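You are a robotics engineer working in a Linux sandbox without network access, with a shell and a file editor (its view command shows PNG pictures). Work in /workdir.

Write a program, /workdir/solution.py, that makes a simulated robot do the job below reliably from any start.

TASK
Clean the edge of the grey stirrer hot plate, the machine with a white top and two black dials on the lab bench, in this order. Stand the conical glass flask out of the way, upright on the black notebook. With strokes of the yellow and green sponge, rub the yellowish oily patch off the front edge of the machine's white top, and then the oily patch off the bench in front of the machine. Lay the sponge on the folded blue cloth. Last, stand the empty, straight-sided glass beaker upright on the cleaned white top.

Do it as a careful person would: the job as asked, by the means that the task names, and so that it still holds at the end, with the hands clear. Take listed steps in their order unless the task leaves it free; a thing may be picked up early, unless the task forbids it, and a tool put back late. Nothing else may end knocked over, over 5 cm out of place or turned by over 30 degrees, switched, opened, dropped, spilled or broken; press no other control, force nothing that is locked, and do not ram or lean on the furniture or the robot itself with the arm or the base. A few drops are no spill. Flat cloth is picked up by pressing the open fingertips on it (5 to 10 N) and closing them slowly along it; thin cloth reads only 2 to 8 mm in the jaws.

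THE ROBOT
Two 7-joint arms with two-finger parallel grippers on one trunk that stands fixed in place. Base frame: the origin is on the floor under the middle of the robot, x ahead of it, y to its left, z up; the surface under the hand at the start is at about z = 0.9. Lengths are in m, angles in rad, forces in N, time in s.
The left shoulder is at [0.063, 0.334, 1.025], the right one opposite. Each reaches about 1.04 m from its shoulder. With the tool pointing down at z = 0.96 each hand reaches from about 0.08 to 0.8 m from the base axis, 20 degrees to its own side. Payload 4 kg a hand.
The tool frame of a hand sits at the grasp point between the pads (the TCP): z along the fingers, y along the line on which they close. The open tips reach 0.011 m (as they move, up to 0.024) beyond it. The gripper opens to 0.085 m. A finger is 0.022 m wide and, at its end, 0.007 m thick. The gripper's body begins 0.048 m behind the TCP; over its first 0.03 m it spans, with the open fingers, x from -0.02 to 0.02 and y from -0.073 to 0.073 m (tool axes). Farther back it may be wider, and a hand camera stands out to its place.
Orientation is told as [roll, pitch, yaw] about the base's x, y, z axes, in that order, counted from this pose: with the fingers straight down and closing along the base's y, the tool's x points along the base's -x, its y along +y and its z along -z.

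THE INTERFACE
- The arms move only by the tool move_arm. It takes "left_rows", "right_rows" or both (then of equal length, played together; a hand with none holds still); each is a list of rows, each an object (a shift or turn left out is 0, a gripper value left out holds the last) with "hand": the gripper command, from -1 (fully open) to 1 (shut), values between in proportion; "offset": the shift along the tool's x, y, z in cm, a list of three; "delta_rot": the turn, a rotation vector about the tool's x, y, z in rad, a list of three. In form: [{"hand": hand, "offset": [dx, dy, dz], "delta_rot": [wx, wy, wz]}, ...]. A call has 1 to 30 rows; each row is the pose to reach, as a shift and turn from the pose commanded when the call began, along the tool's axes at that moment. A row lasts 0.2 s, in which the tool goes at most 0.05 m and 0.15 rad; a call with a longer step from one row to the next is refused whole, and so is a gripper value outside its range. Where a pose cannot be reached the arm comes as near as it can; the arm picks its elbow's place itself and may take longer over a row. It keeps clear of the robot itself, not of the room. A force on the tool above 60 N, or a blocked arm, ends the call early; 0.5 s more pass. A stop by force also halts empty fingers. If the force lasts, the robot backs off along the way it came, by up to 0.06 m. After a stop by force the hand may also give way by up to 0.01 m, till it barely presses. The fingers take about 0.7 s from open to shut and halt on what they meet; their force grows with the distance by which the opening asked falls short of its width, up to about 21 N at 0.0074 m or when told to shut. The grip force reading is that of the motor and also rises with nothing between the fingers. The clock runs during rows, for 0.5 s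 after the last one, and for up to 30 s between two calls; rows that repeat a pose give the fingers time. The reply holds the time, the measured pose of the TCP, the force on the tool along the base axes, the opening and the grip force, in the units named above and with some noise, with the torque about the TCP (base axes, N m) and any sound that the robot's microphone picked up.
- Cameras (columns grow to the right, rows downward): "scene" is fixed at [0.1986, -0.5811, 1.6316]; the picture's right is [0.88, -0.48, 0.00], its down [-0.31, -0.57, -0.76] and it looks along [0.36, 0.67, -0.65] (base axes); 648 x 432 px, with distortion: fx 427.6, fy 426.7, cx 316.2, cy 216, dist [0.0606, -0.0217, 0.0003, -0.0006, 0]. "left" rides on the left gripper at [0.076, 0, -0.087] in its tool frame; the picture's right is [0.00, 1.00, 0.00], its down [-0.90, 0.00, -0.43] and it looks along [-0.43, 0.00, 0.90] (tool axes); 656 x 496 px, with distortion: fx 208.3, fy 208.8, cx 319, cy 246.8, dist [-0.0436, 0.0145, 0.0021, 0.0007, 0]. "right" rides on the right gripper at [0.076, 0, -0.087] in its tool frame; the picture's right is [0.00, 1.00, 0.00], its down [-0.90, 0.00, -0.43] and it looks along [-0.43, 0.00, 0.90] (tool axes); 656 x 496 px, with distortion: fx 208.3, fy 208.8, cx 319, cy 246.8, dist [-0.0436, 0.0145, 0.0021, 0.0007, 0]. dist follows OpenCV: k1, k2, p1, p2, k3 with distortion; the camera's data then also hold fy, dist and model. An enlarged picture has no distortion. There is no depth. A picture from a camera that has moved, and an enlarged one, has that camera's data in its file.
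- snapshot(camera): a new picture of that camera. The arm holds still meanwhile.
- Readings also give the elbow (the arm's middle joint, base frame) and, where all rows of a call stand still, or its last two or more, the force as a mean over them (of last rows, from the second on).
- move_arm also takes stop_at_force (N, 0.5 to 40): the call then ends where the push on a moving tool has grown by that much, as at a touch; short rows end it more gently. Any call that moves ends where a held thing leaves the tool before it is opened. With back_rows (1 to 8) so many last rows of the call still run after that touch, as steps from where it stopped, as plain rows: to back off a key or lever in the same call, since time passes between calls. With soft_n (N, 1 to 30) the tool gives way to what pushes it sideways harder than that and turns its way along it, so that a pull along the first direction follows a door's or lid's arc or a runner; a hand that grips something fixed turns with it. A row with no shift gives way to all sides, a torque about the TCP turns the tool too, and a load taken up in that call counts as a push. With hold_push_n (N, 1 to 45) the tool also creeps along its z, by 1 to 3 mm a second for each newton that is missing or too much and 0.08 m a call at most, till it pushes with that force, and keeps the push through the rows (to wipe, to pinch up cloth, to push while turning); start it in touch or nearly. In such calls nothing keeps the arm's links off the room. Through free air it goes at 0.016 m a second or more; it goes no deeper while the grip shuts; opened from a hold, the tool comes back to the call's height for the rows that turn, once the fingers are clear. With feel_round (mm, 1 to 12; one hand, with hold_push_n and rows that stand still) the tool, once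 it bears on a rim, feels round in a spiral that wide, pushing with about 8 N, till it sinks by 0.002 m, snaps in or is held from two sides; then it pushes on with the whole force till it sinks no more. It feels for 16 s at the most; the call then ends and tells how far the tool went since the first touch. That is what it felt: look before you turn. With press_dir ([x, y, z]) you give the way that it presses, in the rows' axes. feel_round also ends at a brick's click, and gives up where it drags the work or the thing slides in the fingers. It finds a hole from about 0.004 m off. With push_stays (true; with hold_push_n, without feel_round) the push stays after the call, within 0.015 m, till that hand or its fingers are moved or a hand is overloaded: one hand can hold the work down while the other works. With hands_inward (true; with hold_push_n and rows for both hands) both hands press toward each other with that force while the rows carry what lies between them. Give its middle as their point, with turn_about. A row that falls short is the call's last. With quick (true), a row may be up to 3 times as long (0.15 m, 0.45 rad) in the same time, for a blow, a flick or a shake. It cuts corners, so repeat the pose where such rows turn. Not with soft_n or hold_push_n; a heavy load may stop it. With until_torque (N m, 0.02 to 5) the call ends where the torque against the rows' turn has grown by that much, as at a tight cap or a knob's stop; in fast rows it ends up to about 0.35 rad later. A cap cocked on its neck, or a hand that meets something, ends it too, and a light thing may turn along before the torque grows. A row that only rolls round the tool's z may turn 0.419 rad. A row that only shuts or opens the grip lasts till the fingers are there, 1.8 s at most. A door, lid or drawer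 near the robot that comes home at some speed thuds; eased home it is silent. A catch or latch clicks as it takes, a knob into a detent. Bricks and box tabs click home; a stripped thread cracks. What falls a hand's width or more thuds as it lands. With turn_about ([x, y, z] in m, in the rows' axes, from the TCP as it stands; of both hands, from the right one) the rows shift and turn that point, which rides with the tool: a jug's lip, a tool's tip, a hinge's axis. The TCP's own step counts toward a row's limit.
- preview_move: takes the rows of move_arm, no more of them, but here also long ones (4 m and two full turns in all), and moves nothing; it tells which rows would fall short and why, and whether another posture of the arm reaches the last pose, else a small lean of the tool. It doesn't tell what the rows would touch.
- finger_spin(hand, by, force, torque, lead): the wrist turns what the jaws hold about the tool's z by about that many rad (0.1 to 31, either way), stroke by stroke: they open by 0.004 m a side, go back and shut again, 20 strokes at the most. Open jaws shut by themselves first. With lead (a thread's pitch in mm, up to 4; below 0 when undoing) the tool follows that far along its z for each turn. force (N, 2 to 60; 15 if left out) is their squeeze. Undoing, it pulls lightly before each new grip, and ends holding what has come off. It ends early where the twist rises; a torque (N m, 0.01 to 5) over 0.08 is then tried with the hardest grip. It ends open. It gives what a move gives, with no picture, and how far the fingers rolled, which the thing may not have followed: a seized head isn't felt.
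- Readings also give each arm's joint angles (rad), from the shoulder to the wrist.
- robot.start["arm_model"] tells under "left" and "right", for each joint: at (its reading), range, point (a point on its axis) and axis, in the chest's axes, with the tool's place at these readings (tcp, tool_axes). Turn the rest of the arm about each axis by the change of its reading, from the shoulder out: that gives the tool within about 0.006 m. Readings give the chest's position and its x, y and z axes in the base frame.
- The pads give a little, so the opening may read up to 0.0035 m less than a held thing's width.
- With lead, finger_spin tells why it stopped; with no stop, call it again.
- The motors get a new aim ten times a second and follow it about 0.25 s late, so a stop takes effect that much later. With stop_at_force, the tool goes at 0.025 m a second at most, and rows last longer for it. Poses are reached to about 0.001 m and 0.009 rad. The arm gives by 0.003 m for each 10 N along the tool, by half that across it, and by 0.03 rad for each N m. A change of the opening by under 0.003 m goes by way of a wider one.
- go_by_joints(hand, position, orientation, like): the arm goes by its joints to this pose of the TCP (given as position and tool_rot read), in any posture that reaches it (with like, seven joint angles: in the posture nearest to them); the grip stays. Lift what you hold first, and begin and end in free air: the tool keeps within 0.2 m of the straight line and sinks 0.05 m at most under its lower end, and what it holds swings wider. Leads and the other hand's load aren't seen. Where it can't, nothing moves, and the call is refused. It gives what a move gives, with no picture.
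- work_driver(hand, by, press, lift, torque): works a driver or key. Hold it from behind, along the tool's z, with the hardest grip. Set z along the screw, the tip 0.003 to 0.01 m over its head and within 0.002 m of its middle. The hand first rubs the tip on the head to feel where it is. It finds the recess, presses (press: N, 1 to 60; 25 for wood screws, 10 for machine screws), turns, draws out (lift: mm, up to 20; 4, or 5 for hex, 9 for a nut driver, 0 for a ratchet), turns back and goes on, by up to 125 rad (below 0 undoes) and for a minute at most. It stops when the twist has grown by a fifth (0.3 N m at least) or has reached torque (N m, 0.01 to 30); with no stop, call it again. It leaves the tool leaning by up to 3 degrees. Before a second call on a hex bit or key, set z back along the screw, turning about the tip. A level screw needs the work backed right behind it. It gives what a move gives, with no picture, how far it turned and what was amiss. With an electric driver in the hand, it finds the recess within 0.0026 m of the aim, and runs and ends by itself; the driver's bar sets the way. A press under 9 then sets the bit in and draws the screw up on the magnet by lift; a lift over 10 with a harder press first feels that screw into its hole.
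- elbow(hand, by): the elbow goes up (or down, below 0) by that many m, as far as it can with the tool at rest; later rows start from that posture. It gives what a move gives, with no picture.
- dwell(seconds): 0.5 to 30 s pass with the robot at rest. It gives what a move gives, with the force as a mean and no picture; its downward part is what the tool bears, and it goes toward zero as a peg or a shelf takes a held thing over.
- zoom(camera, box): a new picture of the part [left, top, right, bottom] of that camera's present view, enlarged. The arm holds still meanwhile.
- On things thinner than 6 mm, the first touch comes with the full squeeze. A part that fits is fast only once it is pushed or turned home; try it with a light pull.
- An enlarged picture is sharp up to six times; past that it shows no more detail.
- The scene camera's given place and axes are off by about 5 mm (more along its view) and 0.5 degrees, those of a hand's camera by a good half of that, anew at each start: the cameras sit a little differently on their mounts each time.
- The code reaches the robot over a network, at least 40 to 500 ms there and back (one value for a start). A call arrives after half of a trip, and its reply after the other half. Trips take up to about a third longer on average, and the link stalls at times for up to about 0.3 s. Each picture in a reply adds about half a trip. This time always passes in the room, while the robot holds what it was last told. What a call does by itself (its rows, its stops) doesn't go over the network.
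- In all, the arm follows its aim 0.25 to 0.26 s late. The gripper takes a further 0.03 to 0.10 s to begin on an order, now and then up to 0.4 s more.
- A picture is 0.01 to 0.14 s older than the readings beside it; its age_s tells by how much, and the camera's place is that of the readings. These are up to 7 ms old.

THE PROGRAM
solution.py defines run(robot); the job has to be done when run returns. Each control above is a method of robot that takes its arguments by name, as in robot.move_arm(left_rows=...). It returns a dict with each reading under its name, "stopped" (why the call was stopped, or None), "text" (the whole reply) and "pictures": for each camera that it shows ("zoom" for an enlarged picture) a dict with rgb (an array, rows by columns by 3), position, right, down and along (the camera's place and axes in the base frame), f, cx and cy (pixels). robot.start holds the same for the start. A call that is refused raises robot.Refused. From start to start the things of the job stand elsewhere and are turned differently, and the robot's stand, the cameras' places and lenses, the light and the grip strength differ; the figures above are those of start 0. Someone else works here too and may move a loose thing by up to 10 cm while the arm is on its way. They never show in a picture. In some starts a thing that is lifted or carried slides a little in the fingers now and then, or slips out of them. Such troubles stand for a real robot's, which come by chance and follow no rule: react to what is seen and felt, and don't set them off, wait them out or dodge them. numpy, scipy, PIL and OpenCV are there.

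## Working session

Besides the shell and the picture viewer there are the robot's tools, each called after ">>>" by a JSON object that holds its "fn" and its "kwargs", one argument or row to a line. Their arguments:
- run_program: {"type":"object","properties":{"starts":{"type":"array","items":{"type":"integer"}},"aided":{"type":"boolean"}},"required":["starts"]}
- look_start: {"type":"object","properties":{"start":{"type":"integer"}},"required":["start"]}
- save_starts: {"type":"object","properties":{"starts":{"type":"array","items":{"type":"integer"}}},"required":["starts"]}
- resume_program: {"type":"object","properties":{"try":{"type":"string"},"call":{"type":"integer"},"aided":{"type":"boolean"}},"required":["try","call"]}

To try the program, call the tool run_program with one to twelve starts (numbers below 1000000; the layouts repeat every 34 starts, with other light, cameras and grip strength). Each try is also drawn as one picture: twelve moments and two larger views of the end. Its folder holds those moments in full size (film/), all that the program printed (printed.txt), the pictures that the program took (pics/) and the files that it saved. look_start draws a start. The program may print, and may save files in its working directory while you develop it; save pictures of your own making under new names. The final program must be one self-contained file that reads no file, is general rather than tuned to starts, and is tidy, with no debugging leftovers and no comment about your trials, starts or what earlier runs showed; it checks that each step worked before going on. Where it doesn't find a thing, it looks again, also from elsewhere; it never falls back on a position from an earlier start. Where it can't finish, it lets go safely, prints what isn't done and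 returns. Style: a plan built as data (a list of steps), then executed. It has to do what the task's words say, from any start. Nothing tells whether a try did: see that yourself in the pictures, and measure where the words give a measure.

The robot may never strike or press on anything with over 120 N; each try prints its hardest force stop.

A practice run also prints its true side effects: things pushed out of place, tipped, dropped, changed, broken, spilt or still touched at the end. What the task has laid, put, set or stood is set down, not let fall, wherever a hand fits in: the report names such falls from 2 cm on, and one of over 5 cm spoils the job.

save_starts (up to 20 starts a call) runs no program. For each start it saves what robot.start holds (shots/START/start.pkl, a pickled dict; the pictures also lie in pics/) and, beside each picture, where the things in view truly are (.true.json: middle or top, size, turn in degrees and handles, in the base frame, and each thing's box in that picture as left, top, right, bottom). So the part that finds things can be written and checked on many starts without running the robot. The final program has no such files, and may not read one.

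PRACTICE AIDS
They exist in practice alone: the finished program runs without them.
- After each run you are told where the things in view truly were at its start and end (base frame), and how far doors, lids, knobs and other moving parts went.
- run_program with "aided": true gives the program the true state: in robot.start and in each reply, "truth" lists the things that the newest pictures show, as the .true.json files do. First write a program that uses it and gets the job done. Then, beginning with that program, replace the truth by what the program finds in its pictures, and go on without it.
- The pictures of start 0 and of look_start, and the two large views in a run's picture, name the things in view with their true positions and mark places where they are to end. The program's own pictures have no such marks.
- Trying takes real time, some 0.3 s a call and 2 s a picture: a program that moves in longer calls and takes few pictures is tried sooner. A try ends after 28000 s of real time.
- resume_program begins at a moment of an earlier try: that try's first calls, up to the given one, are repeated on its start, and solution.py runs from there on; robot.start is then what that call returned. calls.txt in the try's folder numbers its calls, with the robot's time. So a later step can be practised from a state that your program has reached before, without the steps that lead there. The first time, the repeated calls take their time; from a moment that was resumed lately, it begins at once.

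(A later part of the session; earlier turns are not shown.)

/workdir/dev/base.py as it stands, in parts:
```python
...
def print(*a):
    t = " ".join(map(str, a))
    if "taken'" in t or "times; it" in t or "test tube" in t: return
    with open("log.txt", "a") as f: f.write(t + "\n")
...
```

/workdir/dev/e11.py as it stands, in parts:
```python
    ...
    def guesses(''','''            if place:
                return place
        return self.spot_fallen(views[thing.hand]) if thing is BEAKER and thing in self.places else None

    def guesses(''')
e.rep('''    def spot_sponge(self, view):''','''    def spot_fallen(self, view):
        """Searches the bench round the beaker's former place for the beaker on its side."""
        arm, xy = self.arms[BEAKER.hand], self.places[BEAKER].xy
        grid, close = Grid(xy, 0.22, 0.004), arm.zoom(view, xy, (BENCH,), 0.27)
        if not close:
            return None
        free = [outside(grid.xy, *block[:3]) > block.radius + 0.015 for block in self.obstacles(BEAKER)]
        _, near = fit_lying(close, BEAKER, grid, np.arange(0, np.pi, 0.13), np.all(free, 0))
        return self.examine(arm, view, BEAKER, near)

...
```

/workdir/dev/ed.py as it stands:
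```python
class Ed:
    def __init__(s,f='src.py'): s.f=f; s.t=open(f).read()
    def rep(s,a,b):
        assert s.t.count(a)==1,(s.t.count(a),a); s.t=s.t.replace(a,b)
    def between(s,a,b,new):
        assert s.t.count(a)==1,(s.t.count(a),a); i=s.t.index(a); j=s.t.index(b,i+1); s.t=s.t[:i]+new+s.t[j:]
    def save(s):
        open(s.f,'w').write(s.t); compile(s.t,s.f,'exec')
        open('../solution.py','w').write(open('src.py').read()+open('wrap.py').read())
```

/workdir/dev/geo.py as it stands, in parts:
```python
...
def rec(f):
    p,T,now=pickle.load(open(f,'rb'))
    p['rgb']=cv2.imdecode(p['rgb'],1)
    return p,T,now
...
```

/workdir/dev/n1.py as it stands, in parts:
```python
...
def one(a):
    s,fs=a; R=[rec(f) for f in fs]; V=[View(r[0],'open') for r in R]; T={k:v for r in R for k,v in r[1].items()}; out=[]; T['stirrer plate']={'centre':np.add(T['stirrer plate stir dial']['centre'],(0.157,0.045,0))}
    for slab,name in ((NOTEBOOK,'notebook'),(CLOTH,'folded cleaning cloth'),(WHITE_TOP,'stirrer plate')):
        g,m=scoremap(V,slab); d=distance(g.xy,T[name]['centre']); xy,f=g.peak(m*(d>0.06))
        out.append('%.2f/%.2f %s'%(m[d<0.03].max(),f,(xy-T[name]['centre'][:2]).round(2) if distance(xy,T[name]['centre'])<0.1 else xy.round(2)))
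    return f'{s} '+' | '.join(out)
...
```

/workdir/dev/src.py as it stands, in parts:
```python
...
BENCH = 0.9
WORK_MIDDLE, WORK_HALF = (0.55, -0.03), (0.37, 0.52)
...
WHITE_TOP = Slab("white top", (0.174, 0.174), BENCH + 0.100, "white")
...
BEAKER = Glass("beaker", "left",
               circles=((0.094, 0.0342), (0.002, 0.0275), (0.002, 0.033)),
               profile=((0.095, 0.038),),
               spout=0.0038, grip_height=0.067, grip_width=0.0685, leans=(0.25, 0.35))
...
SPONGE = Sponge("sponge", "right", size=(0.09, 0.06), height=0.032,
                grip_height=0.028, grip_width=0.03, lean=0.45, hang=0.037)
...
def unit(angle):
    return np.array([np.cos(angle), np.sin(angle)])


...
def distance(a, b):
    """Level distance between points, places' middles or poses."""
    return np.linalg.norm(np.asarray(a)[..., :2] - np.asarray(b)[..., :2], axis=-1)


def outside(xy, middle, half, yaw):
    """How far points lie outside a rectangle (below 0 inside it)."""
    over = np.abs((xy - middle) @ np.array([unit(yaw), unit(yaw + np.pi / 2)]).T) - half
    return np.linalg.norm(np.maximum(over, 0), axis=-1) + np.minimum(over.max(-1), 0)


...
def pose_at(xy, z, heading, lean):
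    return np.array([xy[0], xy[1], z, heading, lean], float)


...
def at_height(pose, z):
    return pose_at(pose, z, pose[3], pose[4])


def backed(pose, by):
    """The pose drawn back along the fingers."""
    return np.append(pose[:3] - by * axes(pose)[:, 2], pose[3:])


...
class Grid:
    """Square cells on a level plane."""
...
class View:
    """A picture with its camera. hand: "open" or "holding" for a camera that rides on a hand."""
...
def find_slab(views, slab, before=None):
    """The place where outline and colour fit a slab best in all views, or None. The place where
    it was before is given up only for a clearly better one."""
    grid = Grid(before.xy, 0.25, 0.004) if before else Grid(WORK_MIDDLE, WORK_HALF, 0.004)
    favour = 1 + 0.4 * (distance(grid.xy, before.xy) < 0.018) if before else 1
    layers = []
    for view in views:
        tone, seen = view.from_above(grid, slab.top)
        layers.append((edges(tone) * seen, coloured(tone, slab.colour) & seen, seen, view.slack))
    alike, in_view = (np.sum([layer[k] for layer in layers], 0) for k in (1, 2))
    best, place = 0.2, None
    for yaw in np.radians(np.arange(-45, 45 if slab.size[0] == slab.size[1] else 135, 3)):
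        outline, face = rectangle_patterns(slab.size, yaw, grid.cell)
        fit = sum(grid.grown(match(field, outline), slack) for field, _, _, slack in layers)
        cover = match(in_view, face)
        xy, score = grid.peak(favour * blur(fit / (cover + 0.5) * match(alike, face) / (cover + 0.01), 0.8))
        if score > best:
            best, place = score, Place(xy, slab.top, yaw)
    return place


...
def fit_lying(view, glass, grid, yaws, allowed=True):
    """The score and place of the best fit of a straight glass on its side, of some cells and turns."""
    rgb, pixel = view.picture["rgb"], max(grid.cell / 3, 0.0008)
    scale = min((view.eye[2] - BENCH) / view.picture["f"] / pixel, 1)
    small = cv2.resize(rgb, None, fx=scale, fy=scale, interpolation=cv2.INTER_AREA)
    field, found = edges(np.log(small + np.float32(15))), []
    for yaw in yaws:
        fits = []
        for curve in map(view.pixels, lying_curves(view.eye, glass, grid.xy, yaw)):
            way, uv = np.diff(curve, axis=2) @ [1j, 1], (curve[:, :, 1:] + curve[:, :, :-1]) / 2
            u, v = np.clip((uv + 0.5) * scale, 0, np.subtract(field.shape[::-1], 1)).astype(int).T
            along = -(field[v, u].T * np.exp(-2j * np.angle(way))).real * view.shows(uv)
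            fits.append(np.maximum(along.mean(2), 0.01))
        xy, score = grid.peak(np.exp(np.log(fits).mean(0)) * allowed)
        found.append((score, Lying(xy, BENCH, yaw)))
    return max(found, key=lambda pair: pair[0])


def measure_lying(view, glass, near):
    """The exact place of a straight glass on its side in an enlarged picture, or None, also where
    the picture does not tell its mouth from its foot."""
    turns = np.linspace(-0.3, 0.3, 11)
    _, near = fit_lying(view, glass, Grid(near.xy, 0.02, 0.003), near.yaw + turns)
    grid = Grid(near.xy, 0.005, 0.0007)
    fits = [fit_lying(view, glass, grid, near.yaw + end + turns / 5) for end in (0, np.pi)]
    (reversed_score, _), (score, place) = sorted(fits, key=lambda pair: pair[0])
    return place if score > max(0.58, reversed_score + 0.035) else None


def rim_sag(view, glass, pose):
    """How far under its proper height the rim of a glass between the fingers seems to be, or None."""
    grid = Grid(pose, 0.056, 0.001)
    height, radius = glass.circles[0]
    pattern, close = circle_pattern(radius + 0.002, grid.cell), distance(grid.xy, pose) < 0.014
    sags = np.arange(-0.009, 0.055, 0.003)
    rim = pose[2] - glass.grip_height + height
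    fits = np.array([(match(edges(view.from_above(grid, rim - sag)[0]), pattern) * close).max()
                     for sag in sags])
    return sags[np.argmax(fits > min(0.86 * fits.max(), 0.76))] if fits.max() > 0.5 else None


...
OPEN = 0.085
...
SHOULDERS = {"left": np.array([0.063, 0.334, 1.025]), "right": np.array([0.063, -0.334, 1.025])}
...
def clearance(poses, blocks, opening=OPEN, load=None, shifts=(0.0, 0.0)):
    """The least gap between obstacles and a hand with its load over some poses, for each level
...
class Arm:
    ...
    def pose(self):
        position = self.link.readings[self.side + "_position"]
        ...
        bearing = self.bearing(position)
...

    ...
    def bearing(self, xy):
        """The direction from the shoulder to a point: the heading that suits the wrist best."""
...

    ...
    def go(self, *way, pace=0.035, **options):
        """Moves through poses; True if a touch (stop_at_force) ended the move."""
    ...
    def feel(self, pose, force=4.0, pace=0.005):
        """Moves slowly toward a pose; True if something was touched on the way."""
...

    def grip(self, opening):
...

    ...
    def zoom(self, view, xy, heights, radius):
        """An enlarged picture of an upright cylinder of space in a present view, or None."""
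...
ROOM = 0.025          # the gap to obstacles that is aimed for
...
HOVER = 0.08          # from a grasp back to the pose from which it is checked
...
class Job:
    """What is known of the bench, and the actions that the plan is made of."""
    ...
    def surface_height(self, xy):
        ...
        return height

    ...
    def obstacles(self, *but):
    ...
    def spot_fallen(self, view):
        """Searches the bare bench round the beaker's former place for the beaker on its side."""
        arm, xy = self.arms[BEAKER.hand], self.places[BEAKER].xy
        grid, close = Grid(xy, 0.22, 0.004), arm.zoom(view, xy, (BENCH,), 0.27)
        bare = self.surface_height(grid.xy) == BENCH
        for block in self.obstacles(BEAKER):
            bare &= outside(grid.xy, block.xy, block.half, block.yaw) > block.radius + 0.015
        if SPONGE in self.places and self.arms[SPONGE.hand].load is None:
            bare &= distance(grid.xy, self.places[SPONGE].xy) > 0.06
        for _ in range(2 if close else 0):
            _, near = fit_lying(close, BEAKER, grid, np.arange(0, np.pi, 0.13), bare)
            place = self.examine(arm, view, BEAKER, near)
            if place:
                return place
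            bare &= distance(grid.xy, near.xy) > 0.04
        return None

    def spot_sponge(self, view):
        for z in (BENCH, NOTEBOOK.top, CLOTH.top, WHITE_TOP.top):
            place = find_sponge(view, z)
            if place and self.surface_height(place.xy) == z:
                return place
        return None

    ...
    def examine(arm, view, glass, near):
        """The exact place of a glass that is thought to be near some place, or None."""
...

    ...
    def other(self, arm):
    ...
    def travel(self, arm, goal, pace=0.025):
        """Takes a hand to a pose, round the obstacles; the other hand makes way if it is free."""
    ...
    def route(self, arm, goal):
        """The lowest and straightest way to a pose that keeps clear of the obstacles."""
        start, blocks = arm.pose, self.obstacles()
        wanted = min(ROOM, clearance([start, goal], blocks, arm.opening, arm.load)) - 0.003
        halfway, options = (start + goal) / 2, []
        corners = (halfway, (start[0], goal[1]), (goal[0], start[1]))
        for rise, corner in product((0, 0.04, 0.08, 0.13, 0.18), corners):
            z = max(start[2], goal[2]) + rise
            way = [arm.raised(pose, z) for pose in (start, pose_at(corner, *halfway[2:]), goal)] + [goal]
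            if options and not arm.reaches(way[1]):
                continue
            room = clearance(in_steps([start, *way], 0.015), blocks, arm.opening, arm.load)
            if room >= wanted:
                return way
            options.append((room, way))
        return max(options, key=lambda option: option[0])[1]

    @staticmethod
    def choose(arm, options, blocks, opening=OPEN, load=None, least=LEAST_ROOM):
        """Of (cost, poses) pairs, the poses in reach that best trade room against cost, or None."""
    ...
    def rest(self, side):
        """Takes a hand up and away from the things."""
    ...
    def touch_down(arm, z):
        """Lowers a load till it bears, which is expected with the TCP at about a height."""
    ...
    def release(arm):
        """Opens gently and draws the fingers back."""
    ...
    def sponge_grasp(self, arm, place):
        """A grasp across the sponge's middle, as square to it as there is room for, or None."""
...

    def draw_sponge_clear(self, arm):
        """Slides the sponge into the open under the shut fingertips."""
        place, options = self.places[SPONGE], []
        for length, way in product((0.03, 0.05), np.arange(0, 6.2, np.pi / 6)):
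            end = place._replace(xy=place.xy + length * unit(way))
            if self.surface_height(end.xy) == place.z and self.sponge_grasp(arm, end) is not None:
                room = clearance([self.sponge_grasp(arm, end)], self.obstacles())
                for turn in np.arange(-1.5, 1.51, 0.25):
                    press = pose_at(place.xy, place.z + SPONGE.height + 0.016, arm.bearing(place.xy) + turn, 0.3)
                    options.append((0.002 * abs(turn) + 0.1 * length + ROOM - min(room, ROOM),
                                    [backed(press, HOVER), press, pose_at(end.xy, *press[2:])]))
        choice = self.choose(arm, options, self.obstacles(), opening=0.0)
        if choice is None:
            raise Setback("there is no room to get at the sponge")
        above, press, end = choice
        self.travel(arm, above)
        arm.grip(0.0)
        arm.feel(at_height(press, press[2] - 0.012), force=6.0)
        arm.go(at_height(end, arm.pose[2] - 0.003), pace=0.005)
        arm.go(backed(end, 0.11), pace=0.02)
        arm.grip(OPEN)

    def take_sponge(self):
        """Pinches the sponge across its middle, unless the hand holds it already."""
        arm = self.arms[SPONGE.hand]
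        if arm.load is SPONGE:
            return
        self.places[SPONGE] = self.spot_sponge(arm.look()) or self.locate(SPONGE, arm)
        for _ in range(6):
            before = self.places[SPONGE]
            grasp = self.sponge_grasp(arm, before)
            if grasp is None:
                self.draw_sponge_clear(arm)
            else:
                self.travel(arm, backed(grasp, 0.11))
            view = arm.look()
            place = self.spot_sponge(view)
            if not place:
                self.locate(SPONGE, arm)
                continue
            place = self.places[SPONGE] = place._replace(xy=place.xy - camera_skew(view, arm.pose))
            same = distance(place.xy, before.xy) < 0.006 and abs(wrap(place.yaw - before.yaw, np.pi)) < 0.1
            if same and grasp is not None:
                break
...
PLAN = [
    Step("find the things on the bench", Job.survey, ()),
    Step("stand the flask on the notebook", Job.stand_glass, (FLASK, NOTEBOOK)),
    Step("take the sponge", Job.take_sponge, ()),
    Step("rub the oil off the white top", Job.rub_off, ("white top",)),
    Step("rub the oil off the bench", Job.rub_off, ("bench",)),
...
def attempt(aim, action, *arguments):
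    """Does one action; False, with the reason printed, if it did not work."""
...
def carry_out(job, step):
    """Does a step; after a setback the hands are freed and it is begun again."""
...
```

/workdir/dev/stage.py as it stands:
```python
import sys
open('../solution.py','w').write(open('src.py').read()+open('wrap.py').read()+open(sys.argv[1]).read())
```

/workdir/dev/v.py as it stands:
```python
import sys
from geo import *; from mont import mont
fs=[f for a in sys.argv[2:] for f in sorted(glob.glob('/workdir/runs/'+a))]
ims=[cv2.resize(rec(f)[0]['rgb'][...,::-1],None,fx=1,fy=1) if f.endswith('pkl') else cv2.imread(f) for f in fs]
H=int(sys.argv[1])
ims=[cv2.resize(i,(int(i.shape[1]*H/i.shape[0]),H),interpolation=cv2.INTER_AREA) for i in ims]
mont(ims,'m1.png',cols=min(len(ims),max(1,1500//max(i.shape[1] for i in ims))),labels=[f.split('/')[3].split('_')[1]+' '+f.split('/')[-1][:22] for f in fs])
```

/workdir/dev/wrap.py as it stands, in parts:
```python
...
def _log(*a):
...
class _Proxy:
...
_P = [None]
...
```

```bash
cd /workdir/dev; cat > e14.py <<'E'
from ed import *
e=Ed()
e.rep('''    favour = 1 + 0.4 * (distance(grid.xy, before.xy) < 0.018) if before else 1
''','''    favour = np.clip(0.4 - outside(grid.xy, WORK_MIDDLE, WORK_HALF, 0) / slab.size[0], 0, 1)
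    if before:
        favour = 1 + 0.4 * (distance(grid.xy, before.xy) < 0.018)
''')
e.rep('''    """The place where outline and colour fit a slab best in all views, or None. The place where
    it was before is given up only for a clearly better one."""''','''    """The place where outline and colour fit a slab best in all views, or None. Places well within
    the work area are favoured, or else the one where it was before."""''')
e.between('''        for _ in range(2 if close else 0):''','    def spot_sponge(','''        found = []
        for _ in range(3):
            _, near = fit_lying(close, BEAKER, grid, np.arange(0, np.pi, 0.13), bare)
            bare &= distance(grid.xy, near.xy) > 0.04
            found += fit_both_ends(close, BEAKER, near)
        return self.examine(arm, view, BEAKER, best_of(found))

''')
e.rep('''        bare = self.surface_height(grid.xy) == BENCH
''','''        if not close:
            return None
        bare = self.surface_height(grid.xy) == BENCH
''')
e.between('def measure_lying(','def rim_sag(','''def fit_both_ends(view, glass, near):
    """The scores and places of the best fits near a place, with the mouth one way and the other."""
    turns = np.linspace(-0.3, 0.3, 11)
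    _, near = fit_lying(view, glass, Grid(near.xy, 0.02, 0.003), near.yaw + turns)
    grid = Grid(near.xy, 0.005, 0.0007)
    return [fit_lying(view, glass, grid, near.yaw + end + turns / 5) for end in (0, np.pi)]


def measure_lying(view, glass, near):
    """The exact place of a straight glass on its side in an enlarged picture, or None, also where
    the picture does not tell its mouth from its foot."""
    found = fit_both_ends(view, glass, near)
    scores = [score for score, _ in found]
    return best_of(found) if max(scores) > 0.58 and np.ptp(scores) > 0.04 else None


''')
e.rep('''def outside(xy''','''def best_of(pairs):
    """Of (score, candidate) pairs, the candidate with the highest score."""
    return max(pairs, key=lambda pair: pair[0])[1]


def outside(xy''')
e.rep('''        return max(options, key=lambda option: option[0])[1]
''','''        return best_of(options)
''')
e.rep('''    return max(found, key=lambda pair: pair[0])
''','''    return max(score for score, _ in found), best_of(found)
''')
e.save()
E
python3 e14.py; python3 n1.py | awk '{print $1,$2}' | tr '\n' ';'
cat > l7.py <<'E'
from geo import *; from src import *; import time
for d in ('022_start50','023_start53','024_start53','025_start54','026_start50','027_start4'):
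  eyes=[]
  for f in sorted(glob.glob(f'../runs/{d}/x_*spot_fallen*zoom.pkl')):
    p,T,_=rec(f); v=View(p,'open',np.ones(3)); c=np.array(T['lab beaker']['centre'][:2])
    if any(np.linalg.norm(v.eye-e)<0.01 for e in eyes): continue
    eyes.append(v.eye); t=time.time()
    g=Grid(c+(0.02,0.05),0.22,0.004); bare=distance(g.xy,T['sponge']['centre'])>0.06
    bare&=outside(g.xy,T['stirrer plate']['centre'][:2],(0.15,0.115),0)>0; bare&=outside(g.xy,T['lab balance']['centre'][:2],(0.15,0.12),0)>0
    out=[]
    for _ in range(3):
        s,n=fit_lying(v,BEAKER,g,np.arange(0,np.pi,0.13),bare); bare&=distance(g.xy,n.xy)>0.04
        out.append('%.2f>%.2f d%.0f'%(s,max(a for a,_ in fit_both_ends(v,BEAKER,n)),1000*distance(n.xy,c)))
    print(d,v.eye.round(2),out,round(time.time()-t))
E
echo; python3 l7.py
```

```text
-4 0.52/0.41;1 0.67/0.37;4 0.71/0.43;5 0.68/0.36;6 0.66/0.42;7 0.70/0.40;8 0.69/0.38;9 0.67/0.37;10 0.70/0.39;11 0.71/0.44;12 0.67/0.43;13 0.68/0.40;14 0.68/0.42;15 0.67/0.41;16 0.63/0.42;17 0.65/0.43;18 0.70/0.34;19 0.66/0.40;20 0.68/0.40;21 0.70/0.40;22 0.67/0.47;23 0.69/0.40;34 0.68/0.45;35 0.65/0.39;36 0.74/0.38;37 0.71/0.42;38 0.70/0.43;39 0.65/0.36;40 0.64/0.47;41 0.63/0.36;42 0.64/0.38;43 0.62/0.35;44 0.65/0.37;45 0.69/0.43;46 0.63/0.38;47 0.71/0.37;48 0.67/0.41;49 0.70/0.45;50 0.64/0.42;51 0.67/0.39;52 0.69/0.34;53 0.67/0.40;54 0.66/0.41;
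022_start50 [0.34 0.35 1.37] ['0.58>0.71 d2', '0.40>0.39 d103', '0.32>0.32 d258'] 12Traceback (most recent call last):
  File "/workdir/dev/l7.py", line 9, in <module>
    bare&=outside(g.xy,T['stirrer plate']['centre'][:2],(0.15,0.115),0)>0; bare&=outside(g.xy,T['lab balance']['centre'][:2],(0.15,0.12),0)>0
                       ~^^^^^^^^^^^^^^^^^
KeyError: 'stirrer plate'
```

```bash
cd /workdir/dev; sed -i "s/p,T,_=rec(f); v=/p,T,_=rec(f); T={**things(int(d.split('start')[1])%34),**T}; T['stirrer plate']={'centre':np.add(T['stirrer plate stir dial']['centre'],(0.142,0.045,0))}; T['lab balance']={'centre':T['stirrer plate']['centre']+(-0.07,0.27,0)}; v=/" l7.py; ls ../shots | tr '\n' ' '; timeout 550 python3 l7.py
```

```text
0 1 10 11 12 13 14 15 16 17 18 19 2 20 21 22 23 3 34 35 36 37 38 39 4 40 41 42 43 44 45 46 47 48 49 5 50 51 52 53 6 7 8 9 022_start50 [0.34 0.35 1.37] ['0.58>0.71 d2', '0.40>0.39 d103', '0.32>0.32 d258'] 12
023_start53 [0.34 0.35 1.37] ['0.44>0.68 d2', '0.40>0.44 d240', '0.35>0.37 d318'] 11
023_start53 [0.41 0.18 1.15] ['0.35>0.56 d2', '0.32>0.32 d111', '0.25>0.28 d67'] 12
024_start53 [0.34 0.35 1.37] ['0.44>0.45 d240', '0.42>0.69 d2', '0.32>0.35 d318'] 12
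024_start53 [0.41 0.18 1.15] ['0.35>0.55 d2', '0.31>0.33 d114', '0.27>0.27 d71'] 12
025_start54 [0.34 0.35 1.37] ['0.46>0.59 d4', '0.37>0.35 d151', '0.35>0.35 d265'] 12
026_start50 [0.34 0.35 1.37] ['0.58>0.72 d2', '0.39>0.39 d103', '0.31>0.32 d258'] 12
027_start4 [0.34 0.35 1.37] ['0.64>0.72 d2', '0.45>0.54 d98', '0.33>0.33 d185'] 12
027_start4 [0.44 0.2  1.38] ['0.44>0.51 d4', '0.31>0.32 d168', '0.28>0.28 d92'] 12
027_start4 [0.32 0.22 1.36] ['0.74>0.78 d4', '0.35>0.38 d49', '0.32>0.39 d155'] 12
027_start4 [0.28 0.43 1.07] ['0.49>0.56 d2', '0.35>0.33 d174', '0.30>0.37 d41'] 13
027_start4 [0.27 0.23 1.06] ['0.63>0.64 d4', '0.34>0.31 d94', '0.27>0.31 d93'] 12
```

```bash
cd /workdir/dev; cat > s5.py <<'E'

def run(robot):
    """Test fixture: lays the sponge close along the machine's side, then takes it as usual."""
    r = _P[0] = _Proxy(robot)
    job = Job(r); arm = job.arms["right"]
    for step in PLAN[:3]: carry_out(job, step)
    top = job.places[WHITE_TOP].xy
    xy = top + (-0.08, -0.175)
    job.travel(arm, pose_at(xy, 0.97, 0, 0.45)); job.touch_down(arm, 0.937); job.release(arm)
    arm.grip(0.0)
    push = pose_at(xy + (0, -0.055), 0.935, np.pi / 2, 0.3)
    job.travel(arm, at_height(push, 1.03)); arm.feel(push); arm.feel(pose_at(xy + (0, 0.0), *push[2:]), 6.0); arm.go(push); arm.go(at_height(push, 1.1)); arm.grip(OPEN); job.rest("right")
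    _log("staged"); print(r.truth["sponge"])
    print(carry_out(job, PLAN[2]), carry_out(job, PLAN[5]))
E
python3 stage.py s5.py
```

```text
(no output)
```

>>> {"fn": "run_program", "kwargs": {
  "starts": [69],
  "aided": true
}}

```text
start 69: the program ran to its end; ended at 471 s after 369 calls; force stops 0; side effects: none; picture: runs/028_start69/film.png
truly, at the start (base frame, m): conical flask middle [0.608, 0.07, 1.072], turned 90.0 degrees; notebook middle [0.44, -0.306, 0.906], turned -171.0 degrees; sponge middle [0.516, -0.117, 0.916]; folded cleaning cloth middle [0.69, -0.16, 0.91], turned 90.0 degrees; lab beaker middle [0.336, 0.161, 0.947], turned -16.0 degrees; plate top [0.628, 0.07, 1.0], turned -90.0 degrees; lab balance side door middle [0.568, 0.239, 1.091], slid to 0.0 (shut 0.0, open 0.108); stirrer plate heat dial middle [0.471, 0.115, 0.95], turned to 270.0 degrees (shut 270.0, open 0.0); lab balance tare button middle [0.423, 0.278, 0.951], slid to -0.0 (shut 0.0, open 0.002); stirrer plate stir dial middle [0.471, 0.025, 0.95], turned to 0.0 degrees (shut 0.0, open 180.0); stirring rod middle [0.318, -0.35, 0.903], turned -87.0 degrees; balance pan middle [0.568, 0.34, 0.993], turned 90.0 degrees; stirrer plate middle [0.613, 0.07, 0.95], turned -90.0 degrees; lab balance middle [0.543, 0.34, 1.055], turned -90.0 degrees; measuring cylinder middle [0.668, -0.32, 1.025], turned -90.0 degrees
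truly, at the end (base frame, m): conical flask middle [0.44, -0.303, 0.985], turned 59.0 degrees; notebook middle [0.44, -0.306, 0.906], turned -171.0 degrees; sponge middle [0.539, -0.114, 0.933]; folded cleaning cloth middle [0.69, -0.16, 0.91], turned 90.0 degrees; lab beaker middle [0.336, 0.161, 0.947], turned -16.0 degrees; plate top [0.628, 0.07, 1.0], turned -90.0 degrees; lab balance side door middle [0.568, 0.239, 1.091], slid to 0.0 (shut 0.0, open 0.108); stirrer plate stir dial middle [0.471, 0.025, 0.95], turned to 0.0 degrees (shut 0.0, open 180.0); lab balance tare button middle [0.423, 0.278, 0.951], slid to -0.0 (shut 0.0, open 0.002); stirrer plate heat dial middle [0.471, 0.115, 0.95], turned to 270.0 degrees (shut 270.0, open 0.0); balance pan middle [0.568, 0.34, 0.993], turned 90.0 degrees; lab balance middle [0.543, 0.34, 1.055], turned -90.0 degrees; stirrer plate middle [0.613, 0.07, 0.95], turned -90.0 degrees
truly, parts that move: lab balance side door slides from 0 (shut) to 108 (open) mm: 0 at the start, 0 to 0 on the way, 0 at the end; stirrer plate heat dial turns from 270 (shut) to 0 (open) degrees: 270 at the start, 270 to 270 on the way, 270 at the end; lab balance tare button slides from 0 (shut) to 2 (open) mm: -0 at the start, -0 to -0 on the way, -0 at the end; stirrer plate stir dial turns from 0 (shut) to 180 (open) degrees: 0 at the start, 0 to 0 on the way, 0 at the end; right lab bench gas tap turns from 0 (shut) to 88 (open) degrees: 0 at the start, 0 to 0 on the way, 0 at the end
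{'name': 'sponge', 'centre': [0.542, -0.063, 0.916], 'corners': [[0.497, -0.033, 0.929], [0.497, -0.092, 0.929], [0.586, -0.093, 0.929], [0.587, -0.033, 0.903]], 'top_z': 0.932}
Could not take the sponge: the sponge was not found.
Could not take the sponge: the sponge was not found.
Could not take the sponge: the sponge was not found.
Could not take the sponge: the sponge was not found.
Could not take the sponge: the sponge was not found.
Could not lay the sponge on the cloth: the sponge was not found.
Could not lay the sponge on the cloth: the sponge was not found.
Could not lay the sponge on the cloth: the sponge was not found.
Could not lay the sponge on the cloth: the sponge was not found.
Could not lay the sponge on the cloth: the sponge was not found.
False False
```

```bash
cd /workdir/dev; f=../runs/028_start69/log.txt; sed -n '/staged/,$p' $f | grep -v "camera_skew" | sed 's/ el .* q.*\] / /' | cut -c1-190 | head -32; ls ../runs/028_start69/x_*right.pkl | sed -n '18,26p'; python3 v.py 400 '028_start69/x_09[0-9]*right.pkl' '028_start69/film/11*'
```

```text
staged
STEP take the sponge
    > 78 find_sponge 0.9000 => (0.5418 -0.0637 z0.900 yaw0) 
    > choose sponge_grasp None None
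    > choose sponge_grasp None None
    > choose sponge_grasp None None
    > choose sponge_grasp None None
    > choose sponge_grasp None None
    > choose sponge_grasp None None
    > choose sponge_grasp None None
    > choose sponge_grasp None None
    > choose sponge_grasp None None
    > choose sponge_grasp None None
    > choose sponge_grasp None None
    > choose sponge_grasp None None
    > choose sponge_grasp None None
    > choose sponge_grasp None None
    > choose sponge_grasp None None
    > choose sponge_grasp None None
    > choose sponge_grasp None None
    > choose sponge_grasp None None
    > choose sponge_grasp None None
    > choose sponge_grasp None None
    > choose sponge_grasp [[0.4699, -0.1166, 1.027, 0.2, 0.45], [0.5168, -0.1071, 0.928, 0.2, 0.45]] room 0.0093
    > choose sponge_grasp [[0.4699, -0.1166, 1.027, 0.2, 0.45], [0.5168, -0.1071, 0.928, 0.2, 0.45]] room 0.0093
    > choose sponge_grasp [[0.4949, -0.1233, 1.027, 0.2, 0.45], [0.5418, -0.1137, 0.928, 0.2, 0.45]] room 0.0160
    > choose sponge_grasp [[0.4949, -0.1233, 1.027, 0.2, 0.45], [0.5418, -0.1137, 0.928, 0.2, 0.45]] room 0.0160
    > choose sponge_grasp [[0.5199, -0.1166, 1.027, 0.2, 0.45], [0.5668, -0.1071, 0.928, 0.2, 0.45]] room 0.0093
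    > choose sponge_grasp [[0.5199, -0.1166, 1.027, 0.2, 0.45], [0.5668, -0.1071, 0.928, 0.2, 0.45]] room 0.0093
    > choose sponge_grasp None None
    > choose draw_sponge_clear [[0.5404, -0.0874, 1.0244, 1.5139, 0.3], [0.5418, -0.0637, 0.948, 1.5139, 0.3], [0.5418, -0.1137, 0.948, 1.5139, 0.3]] room 0.0183
  79 144.3 r draw_sponge_clear J [0.4201, -0.1716, 1.2795] [0.004, 0.483, -2.758] F [-0.2, 0.5, -0.9] w 0.0852 0.1  
../runs/028_start69/x_100_locate_right.pkl
../runs/028_start69/x_107_locate_right.pkl
../runs/028_start69/x_112_locate_right.pkl
../runs/028_start69/x_119_locate_right.pkl
../runs/028_start69/x_126_locate_right.pkl
../runs/028_start69/x_127_take_sponge_right.pkl
../runs/028_start69/x_129_locate_right.pkl
../runs/028_start69/x_134_locate_right.pkl
../runs/028_start69/x_139_locate_right.pkl
```

View /workdir/dev/m1.png

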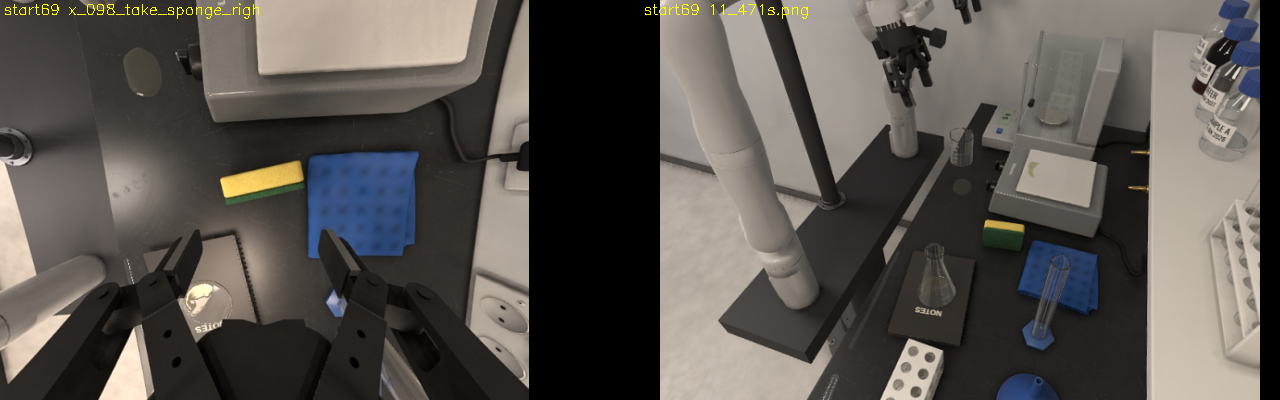

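```bash
cd /workdir/dev; cat ../runs/0[01]*/printed.txt ../runs/020*/printed.txt | grep "^Could not" | sed 's/^Could not [^:]*: //' | cut -c1-70 | sort | uniq -c | sort -rn | head -20; grep -l "sit well" ../runs/*/printed.txt; grep "r draw_sponge_clear [0-9]" ../runs/028_start69/log.txt | sed 's/ el .* q.*\] / /' | cut -c1-150
cat > e15.py <<'E'
from ed import *
e=Ed()
e.between('    def draw_sponge_clear(','''        choice = self.choose(arm, options, self.obstacles(), opening=0.0)''','''    def draw_sponge_clear(self, arm):
        """Slides the sponge into the open under the shut fingertips, which press behind its middle
        so that it does not roll over."""
        place, options = self.places[SPONGE], []
        for length, way in product((0.03, 0.05, 0.07), np.arange(0, 6.2, np.pi / 6)):
            end = place._replace(xy=place.xy + length * unit(way))
            grasp = self.sponge_grasp(arm, end)
            if grasp is None or self.surface_height(end.xy + 0.04 * unit(way)) != place.z:
                continue
            cost = 0.1 * length + max(ROOM - clearance([grasp], self.obstacles()), 0)
            xy, z = place.xy - 0.016 * unit(way), place.z + SPONGE.height + 0.016
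            for turn in np.arange(-1.5, 1.51, 0.25):
                press = pose_at(xy, z, arm.bearing(xy) + turn, SPONGE.lean)
                drawn = pose_at(xy + length * unit(way), *press[2:])
                options.append((cost + 0.002 * abs(turn), [backed(press, HOVER), press, drawn]))
''')
e.rep('''        above, press, end = choice''','''        above, press, drawn = choice''')
e.rep('''        arm.go(at_height(end, arm.pose[2] - 0.003), pace=0.005)
        arm.go(backed(end, 0.11), pace=0.02)''','''        arm.go(at_height(drawn, arm.pose[2] - 0.003), pace=0.005)
        arm.go(backed(drawn, 0.11), pace=0.02)''')
e.save()
E
python3 e15.py
cat > s6.py <<'E'

def run(robot):
    r = _P[0] = _Proxy(robot)
    r.start = dict(robot.start, pictures={s: r.snapshot(camera=s)["pictures"][s] for s in SHOULDERS})
    job = Job(r)
    print([attempt(PLAN[k].aim, PLAN[k].action, job) for k in (0, 2, 5)])
E
python3 stage.py s6.py
```

```text
      9 there is no room for the strokes.
      7 the right hand fell short of its aim.
      7 the flask slid down in the fingers.
      6 the cloth did not stay in one place.
      5 there is no room to get at the sponge.
      5 the left hand is in the way.
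      5 the hand did not get in line with the sponge.
      5 the beaker slid down in the fingers.
      4 the sponge was not found.
      4 the hand did not get in line with the flask.
      2 the sponge had to be put back on the blue cloth.
      2 the sponge does not sit well in the fingers.
      1 stopped in row 9 (left hand): the held thing left the tool; the comman
      1 stopped in row 8 (right hand): the arm was blocked (hand on the other 
      1 go_by_joints was refused: it found no way there; nothing moved.
../runs/014_start23/printed.txt
  83 153.2 r draw_sponge_clear 10 [0.5371, -0.0883, 1.0255] [0.002, 0.302, -1.627] F [0.2, -0.3, -0.4] w 0.0852 0.0  
  84 155.2 r draw_sponge_clear 3 [0.5373, -0.0883, 1.0257] [0.002, 0.302, -1.634] F [-1.0, 0.1, 1.2] w 0.0001 20.2  
  85 159.7 r draw_sponge_clear 19 [0.5455, -0.0671, 0.9501] [-0.007, 0.298, -1.627] F [-0.8, -1.2, 4.4] w 0.0001 15.5 stopped in row 19 (right hand): 
  86 162.7 r draw_sponge_clear 11 [0.5409, -0.1137, 0.9499] [0.01, 0.299, -1.621] F [0.7, 0.6, 5.3] w 0.0001 15.0  
  87 164.8 r draw_sponge_clear 7 [0.5394, -0.1477, 1.0495] [-0.005, 0.302, -1.634] F [-0.3, -0.5, 0.3] w 0.0001 20.3  
  88 167.0 r draw_sponge_clear 3 [0.5394, -0.1475, 1.0493] [-0.007, 0.302, -1.634] F [-0.2, 0.3, -1.2] w 0.0851 0.1  
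  90 169.2 r draw_sponge_clear 3 [0.5366, -0.1208, 1.0498] [0.005, 0.297, -1.632] F [0.4, 0.2, 1.2] w 0.0851 0.0  
  91 170.5 r draw_sponge_clear 3 [0.5368, -0.0907, 1.0486] [-0.002, 0.3, -1.634] F [0.0, -0.8, -0.6] w 0.0851 0.0  
  92 171.6 r draw_sponge_clear 2 [0.536, -0.0947, 1.0228] [-0.002, 0.302, -1.634] F [0.8, 0.4, -0.1] w 0.0851 0.0  
  93 173.8 r draw_sponge_clear 3 [0.536, -0.0946, 1.0229] [-0.002, 0.3, -1.634] F [0.1, -0.2, -0.4] w 0.0002 19.6  
  94 178.4 r draw_sponge_clear 19 [0.5377, -0.0722, 0.9502] [-0.002, 0.3, -1.632] F [-1.0, -1.5, 4.3] w 0.0002 15.1 stopped in row 19 (right hand): th
  95 181.4 r draw_sponge_clear 11 [0.5368, -0.1197, 0.9485] [0.009, 0.304, -1.628] F [0.3, 0.2, 6.4] w 0.0002 14.8  
  96 183.6 r draw_sponge_clear 7 [0.5333, -0.1536, 1.0486] [-0.003, 0.3, -1.632] F [0.2, -0.6, 1.0] w 0.0002 20.5  
  97 185.8 r draw_sponge_clear 3 [0.5334, -0.1536, 1.0491] [-0.005, 0.3, -1.632] F [0.0, 0.1, -1.2] w 0.0855 0.1  
```

>>> {"fn": "resume_program", "kwargs": {
  "try": "028_start69",
  "call": 77,
  "aided": true
}}

```text
start 69: the program ran to its end; ended at 218 s after 44 calls; force stops 0; side effects: none; picture: runs/029_start69/film.png
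truly, at the start (base frame, m): conical flask middle [0.608, 0.07, 1.072], turned 90.0 degrees; notebook middle [0.44, -0.306, 0.906], turned -171.0 degrees; sponge middle [0.516, -0.117, 0.916]; folded cleaning cloth middle [0.69, -0.16, 0.91], turned 90.0 degrees; lab beaker middle [0.336, 0.161, 0.947], turned -16.0 degrees; plate top [0.628, 0.07, 1.0], turned -90.0 degrees; lab balance side door middle [0.568, 0.239, 1.091], slid to 0.0 (shut 0.0, open 0.108); stirrer plate heat dial middle [0.471, 0.115, 0.95], turned to 270.0 degrees (shut 270.0, open 0.0); lab balance tare button middle [0.423, 0.278, 0.951], slid to -0.0 (shut 0.0, open 0.002); stirrer plate stir dial middle [0.471, 0.025, 0.95], turned to 0.0 degrees (shut 0.0, open 180.0); stirring rod middle [0.318, -0.35, 0.903], turned -87.0 degrees; balance pan middle [0.568, 0.34, 0.993], turned 90.0 degrees; stirrer plate middle [0.613, 0.07, 0.95], turned -90.0 degrees; lab balance middle [0.543, 0.34, 1.055], turned -90.0 degrees; measuring cylinder middle [0.668, -0.32, 1.025], turned -90.0 degrees
truly, at the end (base frame, m): conical flask middle [0.44, -0.303, 0.985], turned 59.0 degrees; notebook middle [0.44, -0.306, 0.906], turned -171.0 degrees; sponge middle [0.681, -0.161, 0.936]; folded cleaning cloth middle [0.714, -0.178, 0.91], turned 94.0 degrees; lab beaker middle [0.336, 0.161, 0.947], turned -16.0 degrees; plate top [0.628, 0.07, 1.0], turned -90.0 degrees; measuring cylinder middle [0.668, -0.32, 1.025], turned -90.0 degrees; stirrer plate stir dial middle [0.471, 0.025, 0.95], turned to 0.0 degrees (shut 0.0, open 180.0); stirring rod middle [0.318, -0.35, 0.903], turned -87.0 degrees; lab balance side door middle [0.568, 0.239, 1.091], slid to 0.0 (shut 0.0, open 0.108);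 lab balance tare button middle [0.423, 0.278, 0.951], slid to -0.0 (shut 0.0, open 0.002); stirrer plate middle [0.613, 0.07, 0.95], turned -90.0 degrees; funnel middle [0.678, -0.47, 0.962], turned -90.0 degrees; stirrer plate heat dial middle [0.471, 0.115, 0.95], turned to 270.0 degrees (shut 270.0, open 0.0); balance pan middle [0.568, 0.34, 0.993], turned 90.0 degrees; test tube rack middle [0.478, -0.54, 0.937], turned -90.0 degrees
truly, parts that move: lab balance side door slides from 0 (shut) to 108 (open) mm: 0 at the start, 0 to 0 on the way, 0 at the end; stirrer plate heat dial turns from 270 (shut) to 0 (open) degrees: 270 at the start, 270 to 270 on the way, 270 at the end; lab balance tare button slides from 0 (shut) to 2 (open) mm: -0 at the start, -0 to -0 on the way, -0 at the end; stirrer plate stir dial turns from 0 (shut) to 180 (open) degrees: 0 at the start, 0 to 0 on the way, 0 at the end; right lab bench gas tap turns from 0 (shut) to 88 (open) degrees: 0 at the start, 0 to 0 on the way, 0 at the end; top lab bench drawer slides from 0 (shut) to 525 (open) mm: 0 at the start, 0 to 0 on the way, 0 at the end; socket switch turns from -7 (shut) to 7 (open) degrees: -7 at the start, -7 to -7 on the way, -7 at the end; second socket switch turns from -7 (shut) to 7 (open) degrees: 7 at the start, 7 to 7 on the way, 7 at the end
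[True, True, True]
```

```bash
cd /workdir/dev; grep -v "None None\|camera_skew\| J \|choose sponge_grasp" ../runs/029_start69/log.txt | sed 's/ el .* q.*\] / /' | cut -c1-160 | sed -n '/STEP take/,$p'; grep "\* sponge\|find_sponge" ../runs/028_start69/log.txt | sed -n '/ 78 /,+8p' | cut -c1-120
```

```text
STEP take the sponge
    > 9 find_sponge 0.9000 => (0.5418 -0.0645 z0.900 yaw0) 
    > choose draw_sponge_clear [[0.5327, -0.0854, 1.02, 1.5418, 0.45], [0.5338, -0.0506, 0.948, 1.5418, 0.45], [0.5688, -0.1113, 0.948, 1.5418, 0.45]] room 0.00
  14 162.7 r draw_sponge_clear 11 [0.5338, -0.0859, 1.0211] [0.005, 0.452, -1.594] F [-0.4, 0.5, -0.3] w 0.0848 0.1  
  15 164.8 r draw_sponge_clear 3 [0.5338, -0.0858, 1.0213] [0.005, 0.452, -1.594] F [0.2, -0.9, 0.1] w 0.0001 20.4  
  16 169.3 r draw_sponge_clear 19 [0.5335, -0.0562, 0.9495] [-0.002, 0.448, -1.597] F [-0.2, -1.0, 4.3] w 0.0001 14.8 stopped in row 19 (right hand): the force 
      * folded cleaning cloth [0.709, -0.175, 0.91] 0 94.0
  17 173.1 r draw_sponge_clear 15 [0.566, -0.1091, 0.9468] [0.002, 0.456, -1.6] F [-1.2, 2.1, 6.1] w 0.0001 15.3  
      * folded cleaning cloth [0.714, -0.178, 0.91] 0 95.0
  18 175.2 r draw_sponge_clear 7 [0.5683, -0.1601, 1.0453] [-0.003, 0.448, -1.605] F [0.6, 0.4, 0.1] w 0.0001 20.2  
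  19 177.4 r draw_sponge_clear 3 [0.5684, -0.1601, 1.0456] [-0.003, 0.448, -1.605] F [0.1, 0.1, -0.5] w 0.0854 0.0  
    > 20 find_sponge 0.9000 => (0.5759 -0.1168 z0.900 yaw10) 
  25 187.5 r take_sponge 2 [0.5277, -0.1301, 1.0259] [0.0, 0.445, -2.867] F [0.0, -0.1, -0.4] w 0.0854 0.1  
    > 26 find_sponge 0.9000 => (0.5733 -0.1173 z0.900 yaw10) 
  27 189.7 r take_sponge 5 [0.5522, -0.1225, 0.9741] [0.0, 0.45, -2.857] F [0.4, -0.2, -0.1] w 0.0854 0.1  
  28 192.7 r take_sponge 11 [0.5715, -0.1136, 0.9285] [0.0, 0.449, -2.867] F [0.5, -0.8, -0.2] w 0.0854 0.0  
  29 195.2 r take_sponge 3 [0.5713, -0.1131, 0.933] [-0.002, 0.462, -2.869] F [-0.4, -0.6, 4.7] w 0.0335 11.1  
  30 197.4 r take_sponge 7 [0.5739, -0.1172, 0.993] [0.0, 0.445, -2.859] F [0.8, 0.4, -0.3] w 0.0331 9.0  
    > 31 sponge_sits_well [0.5739, -0.1172, 0.993, 0.2826, 0.445] => True 
STEP lay the sponge on the cloth
    > choose way_to_cloth [[0.495, -0.2132, 1.117, 0.2727, 0.45], [0.678, -0.162, 0.977, 0.2727, 0.45]] room 0.0431
  32 199.7 r lay_sponge 6 [0.5744, -0.1161, 1.117] [0.0, 0.443, -2.859] F [0.2, 0.0, 0.3] w 0.0331 9.6  
    > 35 sponge_sits_well [0.495, -0.2132, 1.1173, 0.2726, 0.447] => True 
    > 36 find_slab [.] blue cloth (0.6780 -0.1620 z0.920 yaw0) => (0.6900 -0.1740 z0.920 yaw0) score 0.57
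  37 206.9 r lay_sponge 13 [0.6801, -0.1636, 0.9766] [0.0, 0.454, -2.87] F [-0.8, 0.5, 0.1] w 0.0331 9.4  
  38 209.9 r touch_down 13 [0.6789, -0.1621, 0.9574] [0.0, 0.454, -2.87] F [-1.1, -0.2, 2.0] w 0.0331 9.7 stopped in row 11 (right hand): the force on the tool 
  39 211.2 r release 3 [0.6785, -0.1622, 0.9571] [0.0, 0.454, -2.87] F [0.1, 0.7, 1.6] w 0.0435 5.6  
  40 212.9 r release 3 [0.6785, -0.1622, 0.9572] [0.0, 0.454, -2.87] F [0.1, 1.1, 1.3] w 0.085 0.0  
  41 215.2 r release 7 [0.6442, -0.1723, 1.0277] [-0.002, 0.454, -2.87] F [-0.9, -0.5, -0.4] w 0.085 0.0  
  42 217.3 r lay_sponge 7 [0.4972, -0.2089, 1.1187] [0.0, 0.45, -2.868] F [-0.1, -0.3, 0.2] w 0.085 0.1  
    > 43 find_slab [.] blue cloth (0.6780 -0.1620 z0.920 yaw0) => (0.6940 -0.1700 z0.920 yaw3) score 0.34
    > 44 find_sponge 0.9000 => (0.6895 -0.1597 z0.900 yaw12) 
    > 44 find_sponge 0.9130 => (0.6824 -0.1614 z0.913 yaw12) 
    > 44 find_sponge 0.9200 => (0.6786 -0.1623 z0.920 yaw12) 
    > 78 find_sponge 0.9000 => (0.5418 -0.0637 z0.900 yaw0) 
      * sponge [0.539, -0.092, 0.926] None None
      * sponge [0.538, -0.068, 0.916] None None
    > 89 find_sponge 0.9000 => (0.5395 -0.0698 z0.900 yaw3) 
      * sponge [0.538, -0.097, 0.927] None None
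      * sponge [0.537, -0.1, 0.935] None None
      * sponge [0.539, -0.114, 0.933] None None
    > 98 find_sponge 0.9000 => None 
    > 100 find_sponge 0.9000 => None 
```

```bash
cd /workdir/dev; cat > e16.py <<'E'
from ed import *
e=Ed()
e.rep('''            if grasp is None or self.surface_height(end.xy + 0.04 * unit(way)) != place.z:
                continue
            cost = 0.1 * length + max(ROOM - clearance([grasp], self.obstacles()), 0)
''','''            if grasp is None:
                continue
            covered = np.mean(self.surface_height(Grid(end.xy, SPONGE.size[1], 0.005).xy) != place.z)
            cost = 0.1 * (length + covered) + max(ROOM - clearance([grasp], self.obstacles()), 0)
''')
e.save()
E
python3 e16.py; awk 'length>105{print FILENAME": "FNR": "length}' src.py | wc -l; awk 'length>100' src.py | wc -l;  awk 'length>105{print FNR": "$0}' src.py; python3 -m pyflakes src.py 2>&1 | head; python3 - <<'E'
import re
t=open('src.py').read()
for n in set(re.findall(r'def (\w+)',t))|set(re.findall(r'\b([A-Z][A-Z_]{2,})\b',t)):
    if len(re.findall(r'\b'+n+r'\b',t))<2: print('unused',n)
E
```

```text
12
40
278:         xy, score = grid.peak(favour * blur(fit / (cover + 0.5) * match(alike, face) / (cover + 0.01), 0.8))
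443:     xy, score = grid.peak(fit * (outside(grid.xy, cloth.xy, np.divide(CLOTH.size, 2), cloth.yaw) > 0.015))
605:             tool = Rotation.from_euler("xyz", readings[self.side + "_tool_rot"]).as_matrix() * [-1, 1, -1]
707:         return z == slab.top and self.margin(xy, slab) > (0.035 if thing is SPONGE else thing.profile[0][1])
737:         vote = sum(circles_vote(views, grid, glass.circles, z) * (heights == z) for z in np.unique(heights))
928:             grasp = pose_at(xy, z + radius + 0.002, arm.bearing(xy) + wrap(mouth - arm.bearing(xy)), lean)
1048:                 options.append((0.002 * abs(turn + 0.3) + 0.07 * skew ** 2, [backed(grasp, 0.11), grasp]))
1049:         choice = self.choose(arm, options, self.obstacles(*([WHITE_TOP] if place.z == WHITE_TOP.top else [])))
1098:             same = distance(place.xy, before.xy) < 0.006 and abs(wrap(place.yaw - before.yaw, np.pi)) < 0.1
1148:             over = pose_at(xy - short * unit(heading), CLOTH.top + SPONGE.hang + 0.02, heading, SPONGE.lean)
1184:             options = [(0.05 * rise, [at_height(viewpoint, viewpoint[2] + rise)]) for rise in (0, 0.05, 0.1, 0.15)]
1240:                 _, ends, share = max(options, key=lambda lane: lane[0] * lacking @ np.minimum(lane[2], lacking))
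python3.13: No module named pyflakes
unused MORPH_ELLIPSE
unused MORPH_OPEN
unused BORDER_REPLICATE
unused CC_STAT_AREA
```

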